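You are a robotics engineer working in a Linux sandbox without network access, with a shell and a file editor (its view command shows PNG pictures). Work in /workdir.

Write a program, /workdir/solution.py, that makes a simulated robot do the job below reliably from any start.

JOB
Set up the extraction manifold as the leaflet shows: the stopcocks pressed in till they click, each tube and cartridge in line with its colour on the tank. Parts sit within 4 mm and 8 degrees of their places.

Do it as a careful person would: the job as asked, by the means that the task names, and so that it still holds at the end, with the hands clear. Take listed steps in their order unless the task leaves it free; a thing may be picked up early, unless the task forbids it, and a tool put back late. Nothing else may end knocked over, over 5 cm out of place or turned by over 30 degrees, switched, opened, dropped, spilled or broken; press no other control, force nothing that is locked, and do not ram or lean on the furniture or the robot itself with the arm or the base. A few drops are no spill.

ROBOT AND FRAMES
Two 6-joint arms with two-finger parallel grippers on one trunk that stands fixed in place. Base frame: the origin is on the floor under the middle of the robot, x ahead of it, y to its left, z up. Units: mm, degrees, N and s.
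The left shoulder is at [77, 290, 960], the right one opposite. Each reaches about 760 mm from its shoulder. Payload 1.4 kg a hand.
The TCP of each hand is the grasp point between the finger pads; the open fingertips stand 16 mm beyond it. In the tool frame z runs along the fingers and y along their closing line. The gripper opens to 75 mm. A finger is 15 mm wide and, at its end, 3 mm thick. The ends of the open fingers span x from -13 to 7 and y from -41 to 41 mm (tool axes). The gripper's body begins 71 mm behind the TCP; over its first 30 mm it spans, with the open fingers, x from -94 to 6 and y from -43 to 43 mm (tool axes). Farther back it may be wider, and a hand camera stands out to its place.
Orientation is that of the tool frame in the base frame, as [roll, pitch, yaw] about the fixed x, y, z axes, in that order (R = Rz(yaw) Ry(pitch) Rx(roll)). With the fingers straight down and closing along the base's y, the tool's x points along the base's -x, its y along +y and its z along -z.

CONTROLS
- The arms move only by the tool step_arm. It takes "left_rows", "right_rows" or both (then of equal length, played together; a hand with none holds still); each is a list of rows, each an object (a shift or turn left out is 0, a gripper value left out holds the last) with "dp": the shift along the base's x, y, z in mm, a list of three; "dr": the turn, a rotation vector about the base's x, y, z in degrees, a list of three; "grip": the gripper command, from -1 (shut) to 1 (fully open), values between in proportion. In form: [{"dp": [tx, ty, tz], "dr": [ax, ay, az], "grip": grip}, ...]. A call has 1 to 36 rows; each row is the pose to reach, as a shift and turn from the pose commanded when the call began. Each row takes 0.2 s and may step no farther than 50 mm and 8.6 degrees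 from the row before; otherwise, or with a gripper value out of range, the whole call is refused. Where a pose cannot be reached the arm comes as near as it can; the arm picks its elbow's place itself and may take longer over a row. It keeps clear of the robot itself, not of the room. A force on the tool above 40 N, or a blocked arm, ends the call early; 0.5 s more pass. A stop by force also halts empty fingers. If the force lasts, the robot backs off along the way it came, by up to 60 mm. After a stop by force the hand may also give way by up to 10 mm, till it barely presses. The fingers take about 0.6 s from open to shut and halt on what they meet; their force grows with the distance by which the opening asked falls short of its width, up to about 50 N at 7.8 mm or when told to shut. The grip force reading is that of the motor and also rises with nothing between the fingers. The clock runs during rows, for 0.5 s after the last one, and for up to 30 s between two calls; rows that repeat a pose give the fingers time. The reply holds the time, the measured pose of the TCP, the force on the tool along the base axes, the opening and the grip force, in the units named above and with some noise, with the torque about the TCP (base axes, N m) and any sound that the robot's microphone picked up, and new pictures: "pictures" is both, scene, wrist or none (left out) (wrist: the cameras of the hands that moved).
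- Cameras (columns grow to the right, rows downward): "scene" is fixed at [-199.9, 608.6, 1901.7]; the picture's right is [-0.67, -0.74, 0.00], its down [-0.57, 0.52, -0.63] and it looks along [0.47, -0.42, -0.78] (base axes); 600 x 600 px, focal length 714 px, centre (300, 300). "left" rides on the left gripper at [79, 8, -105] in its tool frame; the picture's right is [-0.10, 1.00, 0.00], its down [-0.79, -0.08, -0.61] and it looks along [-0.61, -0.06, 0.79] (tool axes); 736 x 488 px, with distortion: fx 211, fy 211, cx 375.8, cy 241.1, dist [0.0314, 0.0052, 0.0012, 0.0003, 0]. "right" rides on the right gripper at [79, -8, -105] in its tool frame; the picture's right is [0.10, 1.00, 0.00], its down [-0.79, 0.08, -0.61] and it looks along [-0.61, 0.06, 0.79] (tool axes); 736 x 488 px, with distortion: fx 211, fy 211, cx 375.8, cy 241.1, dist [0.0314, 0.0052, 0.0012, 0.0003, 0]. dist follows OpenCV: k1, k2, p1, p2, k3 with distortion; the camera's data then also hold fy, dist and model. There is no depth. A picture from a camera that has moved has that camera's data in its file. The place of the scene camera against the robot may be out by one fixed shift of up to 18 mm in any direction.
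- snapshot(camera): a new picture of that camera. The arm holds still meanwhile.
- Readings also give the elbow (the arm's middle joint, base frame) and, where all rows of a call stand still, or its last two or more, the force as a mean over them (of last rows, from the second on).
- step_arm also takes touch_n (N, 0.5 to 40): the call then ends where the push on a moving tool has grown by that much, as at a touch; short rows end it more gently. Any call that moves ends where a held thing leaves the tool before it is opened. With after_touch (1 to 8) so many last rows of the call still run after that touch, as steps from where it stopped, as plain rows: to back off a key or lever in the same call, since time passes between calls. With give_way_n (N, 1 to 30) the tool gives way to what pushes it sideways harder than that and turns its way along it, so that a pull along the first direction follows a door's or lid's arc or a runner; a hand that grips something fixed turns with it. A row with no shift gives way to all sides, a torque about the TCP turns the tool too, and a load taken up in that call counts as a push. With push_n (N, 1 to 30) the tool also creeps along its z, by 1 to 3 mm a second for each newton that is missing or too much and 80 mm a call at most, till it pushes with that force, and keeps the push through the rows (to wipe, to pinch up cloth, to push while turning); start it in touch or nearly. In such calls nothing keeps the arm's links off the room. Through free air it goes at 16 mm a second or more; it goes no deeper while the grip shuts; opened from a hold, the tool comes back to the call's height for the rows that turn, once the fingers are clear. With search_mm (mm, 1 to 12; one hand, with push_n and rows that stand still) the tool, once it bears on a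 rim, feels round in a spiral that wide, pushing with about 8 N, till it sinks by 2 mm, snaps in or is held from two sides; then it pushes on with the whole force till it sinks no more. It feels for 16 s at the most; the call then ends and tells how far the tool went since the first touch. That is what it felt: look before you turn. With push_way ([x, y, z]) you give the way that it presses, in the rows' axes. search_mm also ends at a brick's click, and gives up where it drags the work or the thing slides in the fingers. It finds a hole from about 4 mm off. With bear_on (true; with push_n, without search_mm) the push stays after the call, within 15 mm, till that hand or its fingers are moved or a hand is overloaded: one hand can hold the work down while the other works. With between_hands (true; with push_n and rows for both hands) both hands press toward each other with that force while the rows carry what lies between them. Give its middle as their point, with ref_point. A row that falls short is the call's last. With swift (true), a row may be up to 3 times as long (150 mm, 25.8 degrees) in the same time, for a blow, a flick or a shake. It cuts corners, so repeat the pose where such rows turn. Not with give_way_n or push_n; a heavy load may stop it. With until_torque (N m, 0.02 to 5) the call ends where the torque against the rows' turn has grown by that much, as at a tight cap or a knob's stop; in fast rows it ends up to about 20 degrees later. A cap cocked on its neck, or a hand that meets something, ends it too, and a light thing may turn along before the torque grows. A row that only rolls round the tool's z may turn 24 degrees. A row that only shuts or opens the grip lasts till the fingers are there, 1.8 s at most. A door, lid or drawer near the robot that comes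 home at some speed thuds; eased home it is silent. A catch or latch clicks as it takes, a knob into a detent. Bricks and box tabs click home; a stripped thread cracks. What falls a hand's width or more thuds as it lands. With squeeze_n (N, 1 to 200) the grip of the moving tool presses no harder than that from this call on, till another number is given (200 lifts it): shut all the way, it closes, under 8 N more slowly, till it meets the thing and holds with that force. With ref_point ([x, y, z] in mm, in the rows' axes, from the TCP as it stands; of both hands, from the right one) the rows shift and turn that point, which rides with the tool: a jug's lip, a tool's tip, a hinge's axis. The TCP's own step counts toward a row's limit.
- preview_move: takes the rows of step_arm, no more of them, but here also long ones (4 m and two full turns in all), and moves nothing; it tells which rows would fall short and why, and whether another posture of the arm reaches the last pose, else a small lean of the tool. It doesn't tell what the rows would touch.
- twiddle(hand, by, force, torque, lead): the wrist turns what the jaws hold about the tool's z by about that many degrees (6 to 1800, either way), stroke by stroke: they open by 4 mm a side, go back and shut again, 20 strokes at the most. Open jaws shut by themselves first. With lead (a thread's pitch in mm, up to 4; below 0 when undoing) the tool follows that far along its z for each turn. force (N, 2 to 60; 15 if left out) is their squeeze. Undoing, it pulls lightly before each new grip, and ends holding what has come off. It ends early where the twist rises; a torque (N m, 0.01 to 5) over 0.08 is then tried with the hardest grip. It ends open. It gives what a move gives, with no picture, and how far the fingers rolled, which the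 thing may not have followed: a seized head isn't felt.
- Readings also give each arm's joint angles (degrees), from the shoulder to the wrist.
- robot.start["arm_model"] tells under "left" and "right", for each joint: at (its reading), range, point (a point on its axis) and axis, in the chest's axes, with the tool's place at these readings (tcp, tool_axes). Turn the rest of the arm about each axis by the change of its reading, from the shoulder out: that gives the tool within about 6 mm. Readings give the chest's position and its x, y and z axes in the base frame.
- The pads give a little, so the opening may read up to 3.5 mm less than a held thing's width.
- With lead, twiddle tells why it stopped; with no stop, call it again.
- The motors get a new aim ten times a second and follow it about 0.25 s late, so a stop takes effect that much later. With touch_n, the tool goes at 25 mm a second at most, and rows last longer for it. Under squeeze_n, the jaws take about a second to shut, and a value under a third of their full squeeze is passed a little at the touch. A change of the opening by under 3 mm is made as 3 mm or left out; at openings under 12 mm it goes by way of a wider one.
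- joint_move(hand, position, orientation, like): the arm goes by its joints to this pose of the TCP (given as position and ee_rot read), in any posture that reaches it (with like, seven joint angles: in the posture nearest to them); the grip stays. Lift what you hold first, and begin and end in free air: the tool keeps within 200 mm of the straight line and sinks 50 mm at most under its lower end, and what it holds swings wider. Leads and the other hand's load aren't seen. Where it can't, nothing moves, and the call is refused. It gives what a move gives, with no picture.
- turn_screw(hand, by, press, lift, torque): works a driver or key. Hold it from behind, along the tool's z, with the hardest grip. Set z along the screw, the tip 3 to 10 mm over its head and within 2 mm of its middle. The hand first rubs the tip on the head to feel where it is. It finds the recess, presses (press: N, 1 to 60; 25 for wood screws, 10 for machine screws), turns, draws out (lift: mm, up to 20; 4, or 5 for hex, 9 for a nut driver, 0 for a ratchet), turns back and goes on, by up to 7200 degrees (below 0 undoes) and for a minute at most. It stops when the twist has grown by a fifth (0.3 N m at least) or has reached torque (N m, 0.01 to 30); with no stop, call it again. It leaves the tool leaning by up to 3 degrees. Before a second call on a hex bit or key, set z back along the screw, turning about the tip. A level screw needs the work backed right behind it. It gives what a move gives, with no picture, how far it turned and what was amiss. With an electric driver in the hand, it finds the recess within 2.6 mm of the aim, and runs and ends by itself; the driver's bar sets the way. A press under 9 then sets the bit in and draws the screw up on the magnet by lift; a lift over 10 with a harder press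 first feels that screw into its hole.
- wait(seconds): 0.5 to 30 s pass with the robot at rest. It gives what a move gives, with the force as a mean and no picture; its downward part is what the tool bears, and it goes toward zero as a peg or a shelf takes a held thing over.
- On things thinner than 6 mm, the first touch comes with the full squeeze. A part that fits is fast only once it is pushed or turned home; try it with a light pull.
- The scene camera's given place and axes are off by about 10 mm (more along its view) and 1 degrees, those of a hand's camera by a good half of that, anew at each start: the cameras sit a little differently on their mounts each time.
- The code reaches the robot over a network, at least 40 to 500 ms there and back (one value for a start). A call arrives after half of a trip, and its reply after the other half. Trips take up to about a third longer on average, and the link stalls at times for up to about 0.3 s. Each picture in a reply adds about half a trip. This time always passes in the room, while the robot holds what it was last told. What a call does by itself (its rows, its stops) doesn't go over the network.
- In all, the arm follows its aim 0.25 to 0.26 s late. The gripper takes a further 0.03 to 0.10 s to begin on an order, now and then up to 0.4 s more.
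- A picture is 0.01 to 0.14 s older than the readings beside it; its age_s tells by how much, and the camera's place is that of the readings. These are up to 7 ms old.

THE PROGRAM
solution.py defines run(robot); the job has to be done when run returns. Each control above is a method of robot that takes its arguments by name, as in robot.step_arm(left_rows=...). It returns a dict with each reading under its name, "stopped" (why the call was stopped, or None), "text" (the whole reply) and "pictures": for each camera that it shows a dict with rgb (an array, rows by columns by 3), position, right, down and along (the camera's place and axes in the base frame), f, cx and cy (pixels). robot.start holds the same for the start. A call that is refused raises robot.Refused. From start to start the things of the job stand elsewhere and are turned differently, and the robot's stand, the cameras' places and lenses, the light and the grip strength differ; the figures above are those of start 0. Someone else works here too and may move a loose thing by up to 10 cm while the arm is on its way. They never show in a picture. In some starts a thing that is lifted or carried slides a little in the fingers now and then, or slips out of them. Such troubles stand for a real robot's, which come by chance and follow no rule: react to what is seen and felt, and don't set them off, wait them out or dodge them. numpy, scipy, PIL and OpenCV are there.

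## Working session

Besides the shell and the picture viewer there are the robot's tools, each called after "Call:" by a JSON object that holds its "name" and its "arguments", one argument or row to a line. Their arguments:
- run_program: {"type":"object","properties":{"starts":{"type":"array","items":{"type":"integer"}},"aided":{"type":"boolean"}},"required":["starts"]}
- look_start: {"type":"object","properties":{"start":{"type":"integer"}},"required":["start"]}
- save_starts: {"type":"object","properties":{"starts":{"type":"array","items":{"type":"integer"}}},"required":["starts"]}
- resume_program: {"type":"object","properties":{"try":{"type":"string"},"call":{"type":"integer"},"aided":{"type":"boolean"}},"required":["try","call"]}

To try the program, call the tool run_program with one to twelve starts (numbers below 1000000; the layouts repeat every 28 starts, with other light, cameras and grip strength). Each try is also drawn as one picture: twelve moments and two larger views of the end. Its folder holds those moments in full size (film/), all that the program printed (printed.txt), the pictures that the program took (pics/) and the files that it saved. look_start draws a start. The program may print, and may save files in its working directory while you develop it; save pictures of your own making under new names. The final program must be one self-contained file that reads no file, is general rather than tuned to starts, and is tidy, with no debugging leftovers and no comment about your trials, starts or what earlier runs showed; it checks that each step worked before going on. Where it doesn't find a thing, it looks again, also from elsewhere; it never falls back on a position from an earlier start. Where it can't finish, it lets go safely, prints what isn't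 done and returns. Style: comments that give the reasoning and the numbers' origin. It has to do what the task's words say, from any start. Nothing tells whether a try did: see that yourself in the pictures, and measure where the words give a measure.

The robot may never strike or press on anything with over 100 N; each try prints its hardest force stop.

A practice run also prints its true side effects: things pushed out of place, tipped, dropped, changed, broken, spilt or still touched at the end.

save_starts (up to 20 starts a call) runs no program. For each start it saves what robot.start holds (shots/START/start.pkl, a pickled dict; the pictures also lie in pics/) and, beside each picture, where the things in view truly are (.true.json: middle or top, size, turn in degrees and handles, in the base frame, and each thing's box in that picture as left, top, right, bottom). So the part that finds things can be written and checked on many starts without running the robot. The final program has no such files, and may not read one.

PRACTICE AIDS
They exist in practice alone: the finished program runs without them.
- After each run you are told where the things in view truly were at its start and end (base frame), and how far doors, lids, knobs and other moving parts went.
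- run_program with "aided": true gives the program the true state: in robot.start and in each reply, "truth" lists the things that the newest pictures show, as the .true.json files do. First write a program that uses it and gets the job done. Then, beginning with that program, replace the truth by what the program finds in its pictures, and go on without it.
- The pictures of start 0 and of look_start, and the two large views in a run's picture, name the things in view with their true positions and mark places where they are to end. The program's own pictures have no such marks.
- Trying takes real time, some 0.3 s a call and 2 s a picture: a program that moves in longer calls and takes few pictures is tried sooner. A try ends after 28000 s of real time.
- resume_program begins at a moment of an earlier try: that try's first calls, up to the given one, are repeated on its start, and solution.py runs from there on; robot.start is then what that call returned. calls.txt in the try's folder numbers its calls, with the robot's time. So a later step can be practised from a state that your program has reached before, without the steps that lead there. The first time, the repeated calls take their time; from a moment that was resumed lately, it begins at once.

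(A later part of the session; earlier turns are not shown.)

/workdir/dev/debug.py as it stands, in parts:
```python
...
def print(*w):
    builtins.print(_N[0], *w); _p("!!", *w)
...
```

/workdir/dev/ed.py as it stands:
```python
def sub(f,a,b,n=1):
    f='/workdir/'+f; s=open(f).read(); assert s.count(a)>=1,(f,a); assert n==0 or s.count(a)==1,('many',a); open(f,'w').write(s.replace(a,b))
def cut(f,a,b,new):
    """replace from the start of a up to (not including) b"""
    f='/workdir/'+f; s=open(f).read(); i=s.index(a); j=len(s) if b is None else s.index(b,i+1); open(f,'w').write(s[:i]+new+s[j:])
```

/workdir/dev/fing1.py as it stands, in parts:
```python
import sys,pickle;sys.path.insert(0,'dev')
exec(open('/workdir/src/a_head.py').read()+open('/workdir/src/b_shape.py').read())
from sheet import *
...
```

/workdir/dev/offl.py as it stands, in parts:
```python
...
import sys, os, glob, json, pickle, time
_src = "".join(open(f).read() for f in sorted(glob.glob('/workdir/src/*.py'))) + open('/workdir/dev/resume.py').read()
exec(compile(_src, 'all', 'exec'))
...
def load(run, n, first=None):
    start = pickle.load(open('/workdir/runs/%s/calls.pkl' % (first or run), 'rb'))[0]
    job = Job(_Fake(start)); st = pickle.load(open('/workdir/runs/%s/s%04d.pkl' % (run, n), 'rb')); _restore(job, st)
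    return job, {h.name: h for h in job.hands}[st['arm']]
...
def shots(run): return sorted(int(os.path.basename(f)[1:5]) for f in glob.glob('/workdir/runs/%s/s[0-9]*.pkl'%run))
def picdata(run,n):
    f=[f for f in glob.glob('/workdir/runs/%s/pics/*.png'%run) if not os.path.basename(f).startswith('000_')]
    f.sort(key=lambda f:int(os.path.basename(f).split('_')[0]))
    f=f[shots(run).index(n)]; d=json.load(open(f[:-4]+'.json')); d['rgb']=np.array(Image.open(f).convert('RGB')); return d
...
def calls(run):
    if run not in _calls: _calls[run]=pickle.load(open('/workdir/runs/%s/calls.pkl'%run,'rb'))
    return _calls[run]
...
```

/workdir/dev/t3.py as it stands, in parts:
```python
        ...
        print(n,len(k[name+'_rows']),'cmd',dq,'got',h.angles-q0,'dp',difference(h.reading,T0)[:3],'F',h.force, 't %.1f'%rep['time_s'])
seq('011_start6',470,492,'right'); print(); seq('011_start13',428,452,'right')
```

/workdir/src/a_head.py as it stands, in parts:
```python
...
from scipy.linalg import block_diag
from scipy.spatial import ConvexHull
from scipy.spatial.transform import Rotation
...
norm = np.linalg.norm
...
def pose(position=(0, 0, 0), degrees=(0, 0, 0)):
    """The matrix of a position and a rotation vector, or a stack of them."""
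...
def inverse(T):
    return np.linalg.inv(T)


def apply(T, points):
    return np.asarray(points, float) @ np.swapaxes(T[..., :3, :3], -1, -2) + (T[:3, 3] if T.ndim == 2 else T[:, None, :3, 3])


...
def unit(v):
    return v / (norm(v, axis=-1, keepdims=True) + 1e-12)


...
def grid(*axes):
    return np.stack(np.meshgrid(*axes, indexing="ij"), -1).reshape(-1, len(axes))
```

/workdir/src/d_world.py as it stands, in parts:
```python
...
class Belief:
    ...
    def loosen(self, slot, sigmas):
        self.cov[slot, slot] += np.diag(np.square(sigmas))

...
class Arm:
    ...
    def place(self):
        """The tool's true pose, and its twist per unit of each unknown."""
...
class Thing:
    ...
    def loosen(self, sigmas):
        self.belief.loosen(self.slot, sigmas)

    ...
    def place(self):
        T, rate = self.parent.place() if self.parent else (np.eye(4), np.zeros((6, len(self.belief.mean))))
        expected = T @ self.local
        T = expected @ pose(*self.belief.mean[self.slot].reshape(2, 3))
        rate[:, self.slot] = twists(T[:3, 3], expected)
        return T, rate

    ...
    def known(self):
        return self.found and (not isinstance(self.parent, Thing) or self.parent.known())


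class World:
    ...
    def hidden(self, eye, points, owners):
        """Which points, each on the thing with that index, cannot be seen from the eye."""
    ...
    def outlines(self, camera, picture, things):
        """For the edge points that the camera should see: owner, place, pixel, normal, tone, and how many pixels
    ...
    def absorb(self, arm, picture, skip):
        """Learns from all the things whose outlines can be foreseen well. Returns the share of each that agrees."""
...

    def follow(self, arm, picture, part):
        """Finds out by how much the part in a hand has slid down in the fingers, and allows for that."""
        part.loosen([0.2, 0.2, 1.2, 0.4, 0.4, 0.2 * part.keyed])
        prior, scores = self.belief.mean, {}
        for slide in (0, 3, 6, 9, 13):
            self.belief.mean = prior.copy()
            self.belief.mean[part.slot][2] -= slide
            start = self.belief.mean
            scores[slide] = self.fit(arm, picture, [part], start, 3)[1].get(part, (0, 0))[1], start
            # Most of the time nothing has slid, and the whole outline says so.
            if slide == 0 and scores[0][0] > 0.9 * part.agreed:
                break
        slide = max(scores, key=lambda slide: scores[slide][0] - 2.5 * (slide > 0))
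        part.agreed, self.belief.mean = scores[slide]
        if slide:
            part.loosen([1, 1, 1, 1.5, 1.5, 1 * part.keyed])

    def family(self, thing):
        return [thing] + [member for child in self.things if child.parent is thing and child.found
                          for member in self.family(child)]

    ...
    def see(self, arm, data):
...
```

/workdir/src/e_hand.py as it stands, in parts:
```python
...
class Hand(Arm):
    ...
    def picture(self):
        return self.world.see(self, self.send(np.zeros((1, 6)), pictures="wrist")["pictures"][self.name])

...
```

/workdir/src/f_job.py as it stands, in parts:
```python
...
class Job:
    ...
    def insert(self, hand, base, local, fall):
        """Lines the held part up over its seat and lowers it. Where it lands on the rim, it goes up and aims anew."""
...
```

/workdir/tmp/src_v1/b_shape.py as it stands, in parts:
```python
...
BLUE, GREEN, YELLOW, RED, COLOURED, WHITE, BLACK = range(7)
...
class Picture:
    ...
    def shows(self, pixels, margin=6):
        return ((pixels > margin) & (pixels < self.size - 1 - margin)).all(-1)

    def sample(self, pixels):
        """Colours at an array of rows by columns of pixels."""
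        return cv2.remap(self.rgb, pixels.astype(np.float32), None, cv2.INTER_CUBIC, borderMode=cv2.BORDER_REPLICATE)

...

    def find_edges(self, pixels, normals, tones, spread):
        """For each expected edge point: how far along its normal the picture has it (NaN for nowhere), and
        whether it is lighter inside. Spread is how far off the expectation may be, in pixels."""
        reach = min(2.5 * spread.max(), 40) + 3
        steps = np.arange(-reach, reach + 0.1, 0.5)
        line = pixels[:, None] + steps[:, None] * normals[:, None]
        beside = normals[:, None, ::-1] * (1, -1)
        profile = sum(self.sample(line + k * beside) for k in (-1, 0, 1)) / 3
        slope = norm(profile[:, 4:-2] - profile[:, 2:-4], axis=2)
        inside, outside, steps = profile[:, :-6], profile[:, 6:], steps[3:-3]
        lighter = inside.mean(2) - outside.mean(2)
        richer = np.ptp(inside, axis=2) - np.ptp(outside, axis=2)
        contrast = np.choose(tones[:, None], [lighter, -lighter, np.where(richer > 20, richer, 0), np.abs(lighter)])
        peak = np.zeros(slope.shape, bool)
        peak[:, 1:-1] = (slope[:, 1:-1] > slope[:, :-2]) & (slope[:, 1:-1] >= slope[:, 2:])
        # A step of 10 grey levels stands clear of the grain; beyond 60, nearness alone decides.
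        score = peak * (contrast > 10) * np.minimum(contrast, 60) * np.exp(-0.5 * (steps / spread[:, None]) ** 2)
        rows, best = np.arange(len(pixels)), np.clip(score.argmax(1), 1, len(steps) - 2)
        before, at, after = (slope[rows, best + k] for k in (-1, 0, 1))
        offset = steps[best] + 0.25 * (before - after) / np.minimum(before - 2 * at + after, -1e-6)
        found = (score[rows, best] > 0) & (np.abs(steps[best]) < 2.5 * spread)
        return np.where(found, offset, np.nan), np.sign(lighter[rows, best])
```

View /workdir/start0/pics/000_scene.png

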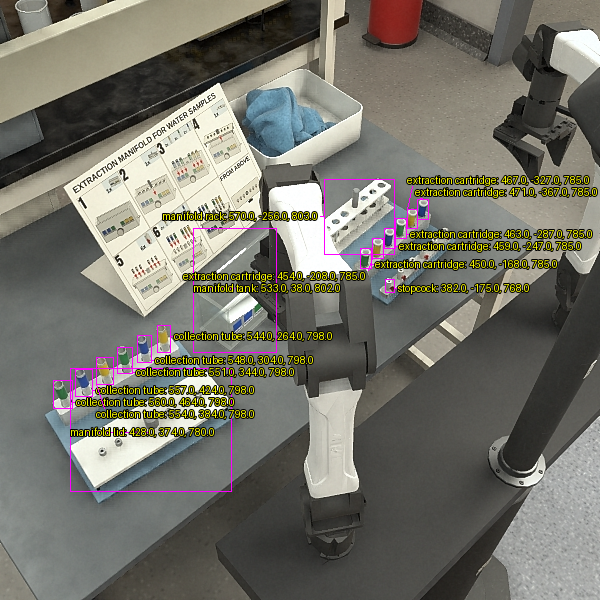

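```bash
cd /workdir && ls runs/011_start2 | grep -v '^[sv][0-9]' ; du -sh runs; df -h . | tail -1; grep -n '\* \|!!\|EXTRA\|look' runs/011_start2/log.txt | awk -F: '{ $1=""; print }' | awk '$1>=860 && $1<=945' | cut -c1-230
```

```text
calls.pkl
calls.txt
film
film.png
log.txt
pics
printed.txt
solution.py
4.2G	runs
/dev/vda        252G  5.7G   76G   7% /
 860 * lower 3.0 [ 0.   0.8 -0.4  0.2  0.2 -0.3] [3.4 2.9 1. ]
 861   look r jump [-0.  -0.1 -0.1] tube B 1.00 lid 0.95 stopc 0.50 cartr* 0.73 ('held', array([ 0.2,  0.1,  0. , -0. , -0.1, -0. ]), 30)
 862   look l jump [ 0.1 -0.   0.1] lid 0.70 stopc 0.40 cartr* 0.53 ('held', array([ 0. , -0.2, -0.1, -0.2, -0.1, -0. ]), 30)
 862 * lower 0.8 [-0.4  0.1 -0.5 -0.1  0.3 -0.2] [2.2 2.4 0.2]
 865   look r jump [-0.1  0.2  0.6] tube B 1.00 cartr 0.91 
 866   look l jump [ 0.1 -0.  -0.1] lid 0.72 stopc 0.36 cartr 0.67 
 866 * set_in cartridge miss [ 0.2 -0.  -0.9  0.2 -0.  -0. ] lid [-0.7 -0.8 -0.9 -0.1 -0.3  0. ] rack [ 2.2 -0.8 -0.7  0.4] real 2549 cpu 210
 866 * plan cartridge 26 right (80, 65) spin 70.0 fall 0 room [8.  6.1]
 867 * watch left [533.8 261.7 971. ] (14, 50)
 870   look r jump [ 0.3 -0.2  0.5] cartrB 0.80 cartr 0.92 
 873   look r jump [-0.2 -0.8 -0.2] cartrB 0.96 cartr 0.68 
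 876   look r jump [-0.1  0.3  0.3] cartrB 0.96 cartr 0.88 cartr* 0.61 ('held', array([ 0.3, -0.1, -0.1,  0.1, -0.1, -0. ]), 18)
 876 * pick cartridge 17.4 [-0.3  0.5 -0.7  0.1  0.1  0. ]
 878   look r jump [ 0.1 -0.5 -0.1] cartrB 0.83 cartr 0.75 cartr* 0.62 ('held', array([ 0.1,  0.1,  0.2, -0.1, -0.1,  0. ]), 28)
 882   look r jump [ 1.  -0.1 -0. ] tube B 1.00 lid 0.58 stopc 0.17 cartr 0.35 cartr* 0.23 ('held', array([-0., -0.,  0.,  0.,  0., -0.]), 14)
 883   look l jump [0.2 0.  0. ] tube B 1.00 rack 0.73 lid 0.92 stopc 0.49 cartr 0.72 cartr* 0.48 ('held', array([-0. , -0.3,  1. , -0.5,  0.1,  0. ]), 14)
 885   look r jump [-0.3 -0.1 -0.6] tube B 1.00 lid 0.87 stopc 0.58 cartr 0.88 cartr* 0.52 ('held', array([ 0.1,  0. , -0.9,  0.3,  1. ,  0. ]), 23)
 886   look l jump [ 0.1 -0.  -0. ] tube B 1.00 rack 0.64 lid 0.90 stopc 0.51 cartr 0.61 cartr* 0.41 ('held', array([ 0. ,  0.1, -0. ,  0.1, -0. ,  0. ]), 23)
 893 * lower 3.0 [ 0.9  0.4 10.5  0.4 -0.4 -0. ] [-0.9 -0.6  0.3]
 894   look r jump [ 0.3 -0.1  0.3] tube B 1.00 lid 0.89 stopc 0.53 cartr 1.00 cartr* 0.43 ('held', array([0. , 0. , 0.3, 0. , 0. , 0. ]), 20)
 895   look l jump [ 0.   0.1 -0. ] tube B 1.00 rack 0.73 lid 0.88 stopc 0.51 cartr 0.61 cartr* 0.39 ('held', array([ 0. ,  0. , -0.1, -0.2,  0. , -0. ]), 20)
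 897   look r jump [ 0.1 -0.1 -0.1] tube B 1.00 lid 0.89 stopc 0.58 cartr 0.88 cartr* 0.46 ('held', array([ 0.1,  0. , -0.3,  0. ,  0.1,  0. ]), 22)
 898   look l jump [ 0.  -0.1 -0. ] tube B 1.00 rack 0.55 lid 0.89 stopc 0.51 cartr 0.67 cartr* 0.41 ('held', array([-0. , -0.1, -0. , -0. , -0. , -0. ]), 22)
 904 * lower 3.0 [-0.6  0.1  8.3  0.1 -0.1  0.1] [-1.7 -1.3 -0.7]
 905   look r jump [-0.1  0.1  0.4] tube B 1.00 lid 0.94 stopc 0.50 cartr 0.86 cartr* 0.57 ('held', array([-0. ,  0. ,  0.3, -0. ,  0.3,  0. ]), 25)
 906   look l jump [ 0.1 -0.1 -0. ] tube B 1.00 rack 0.55 lid 0.89 stopc 0.51 cartr 0.63 cartr* 0.18 ('held', array([ 0.,  0., -0.,  0., -0.,  0.]), 25)
 908   look r jump [ 0.5 -0.2  0.2] tube B 1.00 lid 0.86 stopc 0.54 cartr 0.80 cartr* 0.46 ('held', array([ 0. , -0. , -0.1, -0. , -0.1, -0. ]), 22)
 909   look l jump [0. 0. 0.] tube B 1.00 rack 0.64 lid 0.87 stopc 0.47 cartr 0.67 cartr* 0.03 ('held', array([ 0.,  0.,  0.,  0., -0.,  0.]), 22)
 915 * lower 3.0 [ 0.7 -0.3  7.9  0.1 -0.   0.1] [-4.6 -3.1 -0.5]
 916   look r jump [-0.9  0.3  0.7] tube B 1.00 lid 0.95 stopc 0.47 cartr 0.77 cartr* 0.53 ('held', array([ 0.1, -0. ,  0.3, -0. , -0.1, -0. ]), 24)
 917   look l jump [ 0.  -0.1  0.1] tube B 1.00 rack 0.73 lid 0.88 stopc 0.51 cartr 0.65 cartr* 0.27 ('held', array([ 0.,  0., -0.,  0., -0.,  0.]), 24)
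 919   look r jump [-0.2 -0.  -0.4] tube B 1.00 lid 0.86 stopc 0.60 cartr 0.75 cartr* 0.38 ('held', array([ 0.1,  0. ,  0.1, -0.2, -0.3, -0. ]), 17)
 920   look l jump [ 0.1  0.3 -0.2] tube B 1.00 rack 0.73 lid 0.87 stopc 0.51 cartr 0.72 cartr* 0.15 ('held', array([-0.,  0.,  0.,  0., -0.,  0.]), 17)
 926 * lower 3.0 [-0.5 -1.4  5.  -0.  -0.1 -0.1] [-0.9 -0.4 -0.7]
 927   look r jump [-0.7  0.3  0.1] tube B 1.00 lid 0.83 stopc 0.38 cartr 0.86 cartr* 0.53 ('held', array([-0.1, -0.2,  0.4,  0.3,  0.1,  0. ]), 22)
 928   look l jump [ 0.1 -0.2  0. ] tube B 1.00 rack 0.73 lid 0.89 stopc 0.46 cartr 0.72 cartr* 0.17 ('held', array([ 0.,  0., -0.,  0., -0.,  0.]), 22)
 930   look r jump [ 0.1 -0.   0. ] tube B 1.00 lid 0.86 stopc 0.55 cartr 0.81 cartr* 0.51 ('held', array([ 0.1, -0.1,  0.2,  0.1, -0.1,  0. ]), 23)
 931   look l jump [0.1 0.  0. ] tube B 1.00 rack 0.73 lid 0.89 stopc 0.47 cartr 0.61 cartr* 0.19 ('held', array([ 0.,  0.,  0.,  0., -0.,  0.]), 23)
 936 * lower 3.0 [-0.2  0.2  1.1 -0.3  0.2 -0.1] [3.1 2.3 0.9]
 937   look r jump [ 1.2 -0.3 -0.4] tube B 1.00 lid 0.80 stopc 0.21 cartr 0.76 cartr* 0.46 ('held', array([ 0.2, -0.1,  0.2, -0.1, -0.1, -0. ]), 19)
 938   look l jump [-0.1  0.1 -0.1] tube B 1.00 rack 0.55 lid 0.90 stopc 0.45 cartr 0.59 cartr* 0.14 ('held', array([-0., -0.,  0., -0.,  0., -0.]), 19)
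 938 * lower 0.8 [ 0.5 -0.9  0.8 -0.4  0.1 -0.3] [2.3 1.2 0.7]
 939     step r 2 [0. 0. 0.] [0. 0. 0.]  -> [562.1, 139.4, 972.1] F [0.1, -0.9, -0.6] w 26.1 0.1 ('EXTRA', {'heard'  'thud'})
 941   look r jump [ 0.5 -0.1  0.7] tube B 1.00 lid 0.79 stopc 0.43 cartr 0.46 
 942   look l jump [0.1 0.1 0. ] tube B 1.00 rack 0.73 lid 0.94 stopc 0.47 cartr 0.41 
 942 * set_in cartridge miss [ 0.  0.  0.  0. -0.  0.] lid [-0.3  0.2 -1.1 -0.1 -0.3  0.3] rack [ 2.2 -0.8 -0.7  0.4] real 2749 cpu 235
 942 * plan cartridge 21 right (110, 60) spin 40.0 fall 0 room [6.3 6.8]
 943 * watch left [530.8 230.1 972.4] (15, 50)
```

```bash
cd /workdir && cp -r src tmp/src_011 && cat > tmp/e1.py <<'EOF'
import sys; sys.path.insert(0,'/workdir/dev')
from ed import *
cut('src/b_shape.py','    def find_edges(',None,'''    def trace(self, pixels, normals, tones, reach):
        """Walks along each normal in half pixels. Returns the steps and, at each, the picture's slope, the contrast
        of an edge of the wanted tone (0 for none), and whether the inside is the lighter side."""
        steps = np.arange(-reach - 3, reach + 3.1, 0.5)
        line = pixels[:, None] + steps[:, None] * normals[:, None]
        beside = normals[:, None, ::-1] * (1, -1)
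        profile = sum(self.sample(line + k * beside) for k in (-1, 0, 1)) / 3
        slope = norm(profile[:, 4:-2] - profile[:, 2:-4], axis=2)
        inside, outside = profile[:, :-6], profile[:, 6:]
        lighter = inside.mean(2) - outside.mean(2)
        richer = np.ptp(inside, axis=2) - np.ptp(outside, axis=2)
        contrast = np.choose(tones[:, None], [lighter, -lighter, np.where(richer > 20, richer, 0), np.abs(lighter)])
        peak = np.zeros(slope.shape, bool)
        peak[:, 1:-1] = (slope[:, 1:-1] > slope[:, :-2]) & (slope[:, 1:-1] >= slope[:, 2:])
        # A step of 10 grey levels stands clear of the grain; one of 60 is as good as any.
        return steps[3:-3], slope, peak * (contrast > 10) * np.minimum(contrast, 60), np.sign(lighter)

    def find_edges(self, pixels, normals, tones, spread):
        """For each expected edge point: how far along its normal the picture has it (NaN for nowhere), and
        whether it is lighter inside. Spread is how far off the expectation may be, in pixels."""
        steps, slope, contrast, lighter = self.trace(pixels, normals, tones, min(2.5 * spread.max(), 40))
        score = contrast * np.exp(-0.5 * (steps / spread[:, None]) ** 2)
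        rows, best = np.arange(len(pixels)), np.clip(score.argmax(1), 1, len(steps) - 2)
        before, at, after = (slope[rows, best + k] for k in (-1, 0, 1))
        offset = steps[best] + 0.25 * (before - after) / np.minimum(before - 2 * at + after, -1e-6)
        found = (score[rows, best] > 0) & (np.abs(steps[best]) < 2.5 * spread)
        return np.where(found, offset, np.nan), lighter[rows, best]

    def support(self, pixels, normals, tones, shifts):
        """For each row of shifts along the normals, how well the edge points would then lie on the picture's edges.

        An edge counts for more where it is the only one far and wide, as the borders of a coloured band are."""
        steps, _, contrast, _ = self.trace(pixels, normals, tones, 40)
        near = grey_dilation(np.minimum(contrast / 40, 1), structure=-(np.arange(-5, 6)[None] / 5) ** 2)
        evidence = np.log1p(near / (0.1 + near.mean(1, keepdims=True)))
        columns = np.clip(2 * (shifts - steps[0]) + 0.5, 0, len(steps) - 1).astype(int)
        return evidence[np.arange(len(pixels)), columns].sum(1)

''')
sub('src/a_head.py','from scipy.spatial import ConvexHull','from scipy.ndimage import grey_dilation\nfrom scipy.spatial import ConvexHull')
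cut('src/d_world.py','    def follow(','    def family(','''    def jump(self, arm, picture, things, slot, steps):
        """Tries out steps of a slot's unknowns that are too long for the fit, which would catch on the wrong edges.

        Takes the best one if it suits the picture far better than none."""
        camera, camera_rate = arm.camera()
        _, places, pixels, normals, tones, slopes = self.outlines(camera, picture, things)
        if len(places) < 12:
            return
        rows = np.column_stack([slopes, np.cross(places, slopes)]) @ (things[0].place()[1] - camera_rate)[:, slot]
        shifts = steps @ rows.T
        support = picture.support(pixels, normals, tones, shifts)
        # The fit finds what is within a pixel or so by itself.
        near = np.sqrt((shifts ** 2).mean(1)) < 1
        best = (support - 0.1 * norm(steps, axis=1)).argmax()
        self.last = steps[best], support[best], support[near].max(), len(places)
        if support[best] > 1.2 * support[near].max() + 4:
            self.belief.mean[slot] += steps[best]
            self.belief.cov[slot, slot] += np.outer(steps[best], steps[best]) / 9
            self.belief.loosen(slot, 0.6 * steps.any(0))

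''')
EOF
python tmp/e1.py && cat > dev/t5.py <<'EOF'
from offl import *
def slips(part):
    hand=part.parent; back=inverse(part.pose())@hand.pose()
    across=back[:3,1]; at=apply(back,part.depth*Z); down=-part.pose()[2,:3]
    return grid(np.arange(-4,17,1.0),np.arange(-4,4.1,1),np.arange(-18,18.1,1))@np.array([np.r_[down,0,0,0],np.r_[np.cross(down,across),0,0,0],np.r_[np.cross(at,np.radians(across)),across]])
run=sys.argv[1]; a,b=int(sys.argv[2]),int(sys.argv[3])
for n in shots(run):
    if not a<=n<=b: continue
    job,arm=load(run,n); W=job.world; pic=W.see(arm,picdata(run,n)); t=time.time()
    th=[t for t in W.things if t.known() and not isinstance(t.parent,Arm)]
    W.last=None; W.jump(arm,pic,th,arm.rest,np.pad(grid(*[np.arange(-6,6.1,1)]*3),((0,0),(0,3)))); s=W.last
    out='%d %s scene '%(n,arm.name[0])+('%s %.0f/%.0f n%d'%(s[0][:3],*s[1:]) if s else '')
    for h in job.hands:
        if h.held:
            W.last=None; W.jump(arm,pic,[h.held],h.held.slot,slips(h.held)); s=W.last
            if s: out+=' | %s %s %.0f/%.0f n%d'%(h.held.name,s[0].round(1),*s[1:])
    print(out,'%.2f'%(time.time()-t))
EOF
cd dev && python t5.py 011_start2 876 940; python t5.py 011_start5 325 392
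```

```text
876 r scene [0. 0. 0.] 147/147 n119 | cartridge [ 0.3  2.  -0.   0.   0.   0. ] 37/37 n31 0.04
878 r scene [-1. -1.  0.] 212/194 n141 | cartridge [ 0.5  3.  -0.   0.   0.   0. ] 53/53 n48 0.07
882 r scene [ 1. -4.  0.] 225/159 n207 | cartridge [ 2.8 15.9  1.  10.8 -1.9 -0. ] 38/33 n47 0.07
883 l scene [0. 0. 0.] 430/430 n370 | cartridge [-0.2 -1.3  1.  -3.   0.5  0. ] 24/19 n34 0.10
885 r scene [ 0.  1. -1.] 251/240 n211 | cartridge [ 2.8 15.8  0.  10.8 -1.9 -0. ] 37/32 n52 0.07
886 l scene [0. 0. 0.] 431/431 n368 | cartridge [-0.  -0.1  0.  -1.   0.2 -0. ] 27/26 n34 0.09
894 r scene [ 0. -2.  1.] 268/253 n217 | cartridge [ 1.5  8.3  1.   3.9 -0.7  0.1] 42/42 n46 0.07
895 l scene [0. 0. 0.] 427/427 n367 | cartridge [-0.4 -2.3 -0.  -3.   0.5 -0.1] 27/23 n33 0.09
897 r scene [0. 0. 0.] 260/260 n215 | cartridge [ 1.5  8.3  0.   3.9 -0.7  0.1] 37/36 n46 0.07
898 l scene [0. 0. 0.] 439/439 n368 | cartridge [-0.2 -1.2 -0.  -2.   0.3 -0. ] 28/20 n34 0.09
905 r scene [0. 2. 0.] 239/238 n216 | cartridge [ 0.3  1.7 -0.  -2.   0.3 -0. ] 43/43 n46 0.07
906 l scene [0. 0. 0.] 425/425 n359 | cartridge [-0.6 -3.4  1.  -3.9  0.7 -0.1] 26/14 n33 0.09
908 r scene [1. 0. 0.] 248/233 n212 | cartridge [ 1.5  8.3  0.   3.9 -0.7  0.1] 45/45 n46 0.07
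909 l scene [0. 0. 0.] 433/433 n367 | cartridge [-0.5 -3.   1.   0.   0.   0. ] 26/7 n34 0.09
916 r scene [-1.  2.  0.] 239/216 n215 | cartridge [ 0.3  1.9  0.  -1.   0.2 -0. ] 35/36 n46 0.07
917 l scene [-1.  0.  1.] 412/408 n360 | cartridge [-1.  -5.6 -0.  -6.9  1.2 -0.1] 25/13 n33 0.09
919 r scene [ 0. -1.  0.] 247/247 n217 | cartridge [ 1.8 10.   1.  10.8 -1.9  0.2] 40/40 n45 0.07
920 l scene [ 1.  0. -1.] 427/408 n368 | cartridge [-1.1 -6.2 -0.  -3.   0.5 -0. ] 25/5 n33 0.09
927 r scene [-1. -1.  1.] 231/231 n221 | cartridge [-0.4 -2.2 -0.  -2.   0.3 -0. ] 39/39 n43 0.07
928 l scene [ 1. -1. -1.] 421/421 n358 | cartridge [-1.7 -9.5 -1.  -6.9  1.2 -0.1] 27/8 n30 0.08
930 r scene [0. 0. 0.] 252/252 n212 | cartridge [ 0.4  2.1  0.   1.  -0.2  0. ] 43/43 n45 0.07
931 l scene [0. 0. 0.] 430/430 n368 | cartridge [ -1.9 -10.5  -7.   -7.9   1.4  -0.1] 26/7 n32 0.08
937 r scene [ 2.  0. -1.] 204/181 n227 | cartridge [-0.  -0.1  0.  -1.   0.2 -0. ] 34/34 n41 0.07
938 l scene [0. 0. 0.] 402/402 n348 | cartridge [ -2.3 -12.7   0.  -10.8   1.9  -0.2] 23/7 n28 0.08
325 l scene [ 1.  1. -1.] 903/882 n579 0.12
329 l scene [0. 0. 0.] 721/721 n452 0.09
331 l scene [-2.  0.  0.] 128/128 n96 | lid [-0.3 -0.9  1.   0.   0.   0. ] 609/609 n357 0.15
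333 l scene [ 0.  0. -2.] 187/182 n158 | lid [ -2.1  -5.2 -16.   -1.9   0.7  -0. ] 290/43 n356 0.19
336 l scene [-1. -1.  1.] 521/442 n486 | lid [-0.6 -1.9 -6.   0.   0.   0. ] 427/129 n371 0.19
337 r scene [ 2.  0. -2.] 753/608 n645 | lid [-0.2 -1.  -9.   0.   0.   0. ] 350/93 n354 0.21
339 l scene [-1.  0. -1.] 429/346 n397 | lid [-0.3 -1.1 -6.  -0.9  0.3 -0. ] 457/196 n374 0.20
340 r scene [0. 0. 0.] 668/668 n607 | lid [ 0.1  0.  -7.   0.   0.   0. ] 404/229 n357 0.20
342 l scene [ 0. -1.  1.] 516/516 n434 | lid [-0. -0. -6.  0.  0.  0.] 465/189 n375 0.18
343 r scene [0. 0. 0.] 781/781 n642 | lid [-0. -0. -6.  0.  0.  0.] 399/227 n358 0.20
345 l scene [-1.  1.  0.] 457/442 n407 | lid [-0.   0.1 -6.   0.   0.   0. ] 448/190 n374 0.20
346 r scene [0. 0. 0.] 748/748 n630 | lid [ 0.   0.1 -7.   0.   0.   0. ] 395/229 n358 0.21
359 l scene [0. 0. 0.] 402/402 n297 | lid [-0.4 -1.1 -6.  -0.9  0.3 -0. ] 467/185 n374 0.16
360 r scene [ 1.  0. -1.] 509/509 n424 | lid [-0.4 -1.1 -6.  -0.9  0.3 -0. ] 462/257 n361 0.17
362 l scene [ 0. -1.  0.] 490/490 n414 | lid [-0.4 -1.1 -6.  -0.9  0.3 -0. ] 463/194 n375 0.18
363 r scene [0. 0. 0.] 734/734 n631 | lid [-0.3 -0.9 -6.   0.   0.   0. ] 400/212 n358 0.18
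375 l scene [0. 0. 0.] 401/401 n297 | lid [-0.4 -0.9 -6.   0.   0.   0. ] 443/177 n375 0.16
376 r scene [ 1.  1. -2.] 508/508 n427 | lid [-0.4 -1.1 -7.  -0.9  0.3 -0. ] 437/215 n360 0.21
378 l scene [-1.  0.  1.] 467/453 n423 | lid [-0.4 -0.9 -6.   0.   0.   0. ] 443/173 n374 0.19
379 r scene [0. 0. 0.] 775/775 n641 | lid [-0.4 -1.1 -7.  -0.9  0.3 -0. ] 387/212 n360 0.19
391 l scene [-1.  0.  0.] 394/347 n297 | lid [-0.5 -1.1 -6.  -0.9  0.3 -0. ] 450/180 n374 0.23
392 r scene [ 1.  1. -2.] 518/518 n389 | lid [0. 0. 0. 0. 0. 0.] 586/586 n370 0.18
```

```bash
cd /workdir && grep -n "def jump" -A22 src/d_world.py | head -30 && cat > dev/t6.py <<'EOF'
from offl import *
import collections
# how often does a small part's own colour show at a clear mark?
st=collections.defaultdict(list)
for run in ('011_start3','011_start6','011_start9','011_start11','011_start13'):
    sh=shots(run)
    for k in range(12,len(sh)-1,3):
        n=sh[k]; job,arm=load(run,n); W=job.world; pic=W.see(arm,picdata(run,n))
        W.belief.mean=pickle.load(open('/workdir/runs/%s/s%04d.pkl'%(run,n),'rb'))['mean']
        W.absorb(arm,pic,arm.other.fingers)
        cam=arm.camera()[0]
        for t in job.tubes+job.stopcocks+job.cartridges:
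            place=apply(t.pose(),t.shape.marks[0][0]); q=apply(inverse(cam),place); px=pic.pixels(q)
            if q[2]<20 or not pic.shows(px) or norm(q)>330: continue
            if W.hidden(cam[:3,3],(place+14*unit(cam[:3,3]-place))[None],np.array([-1]))[0]: continue
            c,r=px.round().astype(int); look=RED if t.name=='stopcock' else t.votes[0].argmax()
            st[t.name,t.parent.name if isinstance(t.parent,Thing) else 'hand'].append((pic.looks[look,r-2:r+3,c-2:c+3].max(),run[-2:],n,W.things.index(t),look,int(norm(q))))
for k,v in st.items():
    a=np.array([x[0] for x in v]); print(k,len(a),'<.7: %.2f  <.3: %.2f'%((a<.7).mean(),(a<.3).mean()),[x[1:] for x in v if x[0]<.5][:6])
EOF
cd dev && time python t6.py; python - <<'EOF'
import pickle
s=pickle.load(open('/workdir/runs/011_start3/calls.pkl','rb'))[0]
print(s['arm_model']['left']['range'],s['arm_model']['right']['range'])
EOF
```

```text
273:    def jump(self, arm, picture, things, slot, steps):
274-        """Tries out steps of a slot's unknowns that are too long for the fit, which would catch on the wrong edges.
275-
276-        Takes the best one if it suits the picture far better than none."""
277-        camera, camera_rate = arm.camera()
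278-        _, places, pixels, normals, tones, slopes = self.outlines(camera, picture, things)
279-        if len(places) < 12:
280-            return
281-        rows = np.column_stack([slopes, np.cross(places, slopes)]) @ (things[0].place()[1] - camera_rate)[:, slot]
282-        shifts = steps @ rows.T
283-        support = picture.support(pixels, normals, tones, shifts)
284-        # The fit finds what is within a pixel or so by itself.
285-        near = np.sqrt((shifts ** 2).mean(1)) < 1
286-        best = (support - 0.1 * norm(steps, axis=1)).argmax()
287-        self.last = steps[best], support[best], support[near].max(), len(places)
288-        if support[best] > 1.2 * support[near].max() + 4:
289-            self.belief.mean[slot] += steps[best]
290-            self.belief.cov[slot, slot] += np.outer(steps[best], steps[best]) / 9
291-            self.belief.loosen(slot, 0.6 * steps.any(0))
292-
293-    def family(self, thing):
294-        return [thing] + [member for child in self.things if child.parent is thing and child.found
295-                          for member in self.family(child)]
('cartridge', 'cartridge board') 373 <.7: 0.00  <.3: 0.00 []
('tube', 'tube board') 175 <.7: 0.00  <.3: 0.00 []
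('tube', 'hand') 93 <.7: 0.09  <.3: 0.02 [('t3', 282, 9, np.int64(1), 312), ('t6', 113, 14, np.int64(2), 244), ('t9', 185, 12, np.int64(1), 131), ('t9', 221, 9, np.int64(1), 132)]
('stopcock', 'cartridge board') 117 <.7: 0.00  <.3: 0.00 []
('tube', 'rack') 348 <.7: 0.41  <.3: 0.25 [('t3', 156, 14, np.int64(2), 191), ('t3', 292, 9, np.int64(1), 287), ('t3', 301, 9, np.int64(1), 288), ('t3', 349, 9, np.int64(1), 187), ('t3', 349, 11, np.int64(2), 227), ('t3', 349, 12, np.int64(1), 211)]
('stopcock', 'hand') 109 <.7: 0.01  <.3: 0.01 [('t3', 433, 20, 3, 147)]
('stopcock', 'lid') 719 <.7: 0.01  <.3: 0.01 [('t3', 517, 20, 3, 151), ('t6', 730, 15, 3, 162), ('t6', 730, 16, 3, 176), ('t6', 730, 17, 3, 194), ('t6', 730, 18, 3, 244), ('t6', 730, 19, 3, 268)]
('cartridge', 'hand') 101 <.7: 0.07  <.3: 0.06 [('t9', 889, 22, np.int64(2), 219), ('t9', 919, 25, np.int64(2), 218), ('11', 770, 23, np.int64(0), 130), ('11', 828, 26, np.int64(0), 177), ('11', 926, 22, np.int64(2), 221), ('13', 741, 23, np.int64(0), 145)]
('cartridge', 'stopcock') 213 <.7: 0.00  <.3: 0.00 []
[[-148.0, 173.0], [-88.0, 118.0], [0.0, 0.0], [2.0, 175.0], [-88.0, 88.0], [2.0, 178.0], [-118.0, 118.0]] [[-148.0, 173.0], [-88.0, 118.0], [0.0, 0.0], [2.0, 175.0], [-88.0, 88.0], [2.0, 178.0], [-118.0, 118.0]]
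real	5m11.117s
user	7m14.817s
sys	0m2.282s
```

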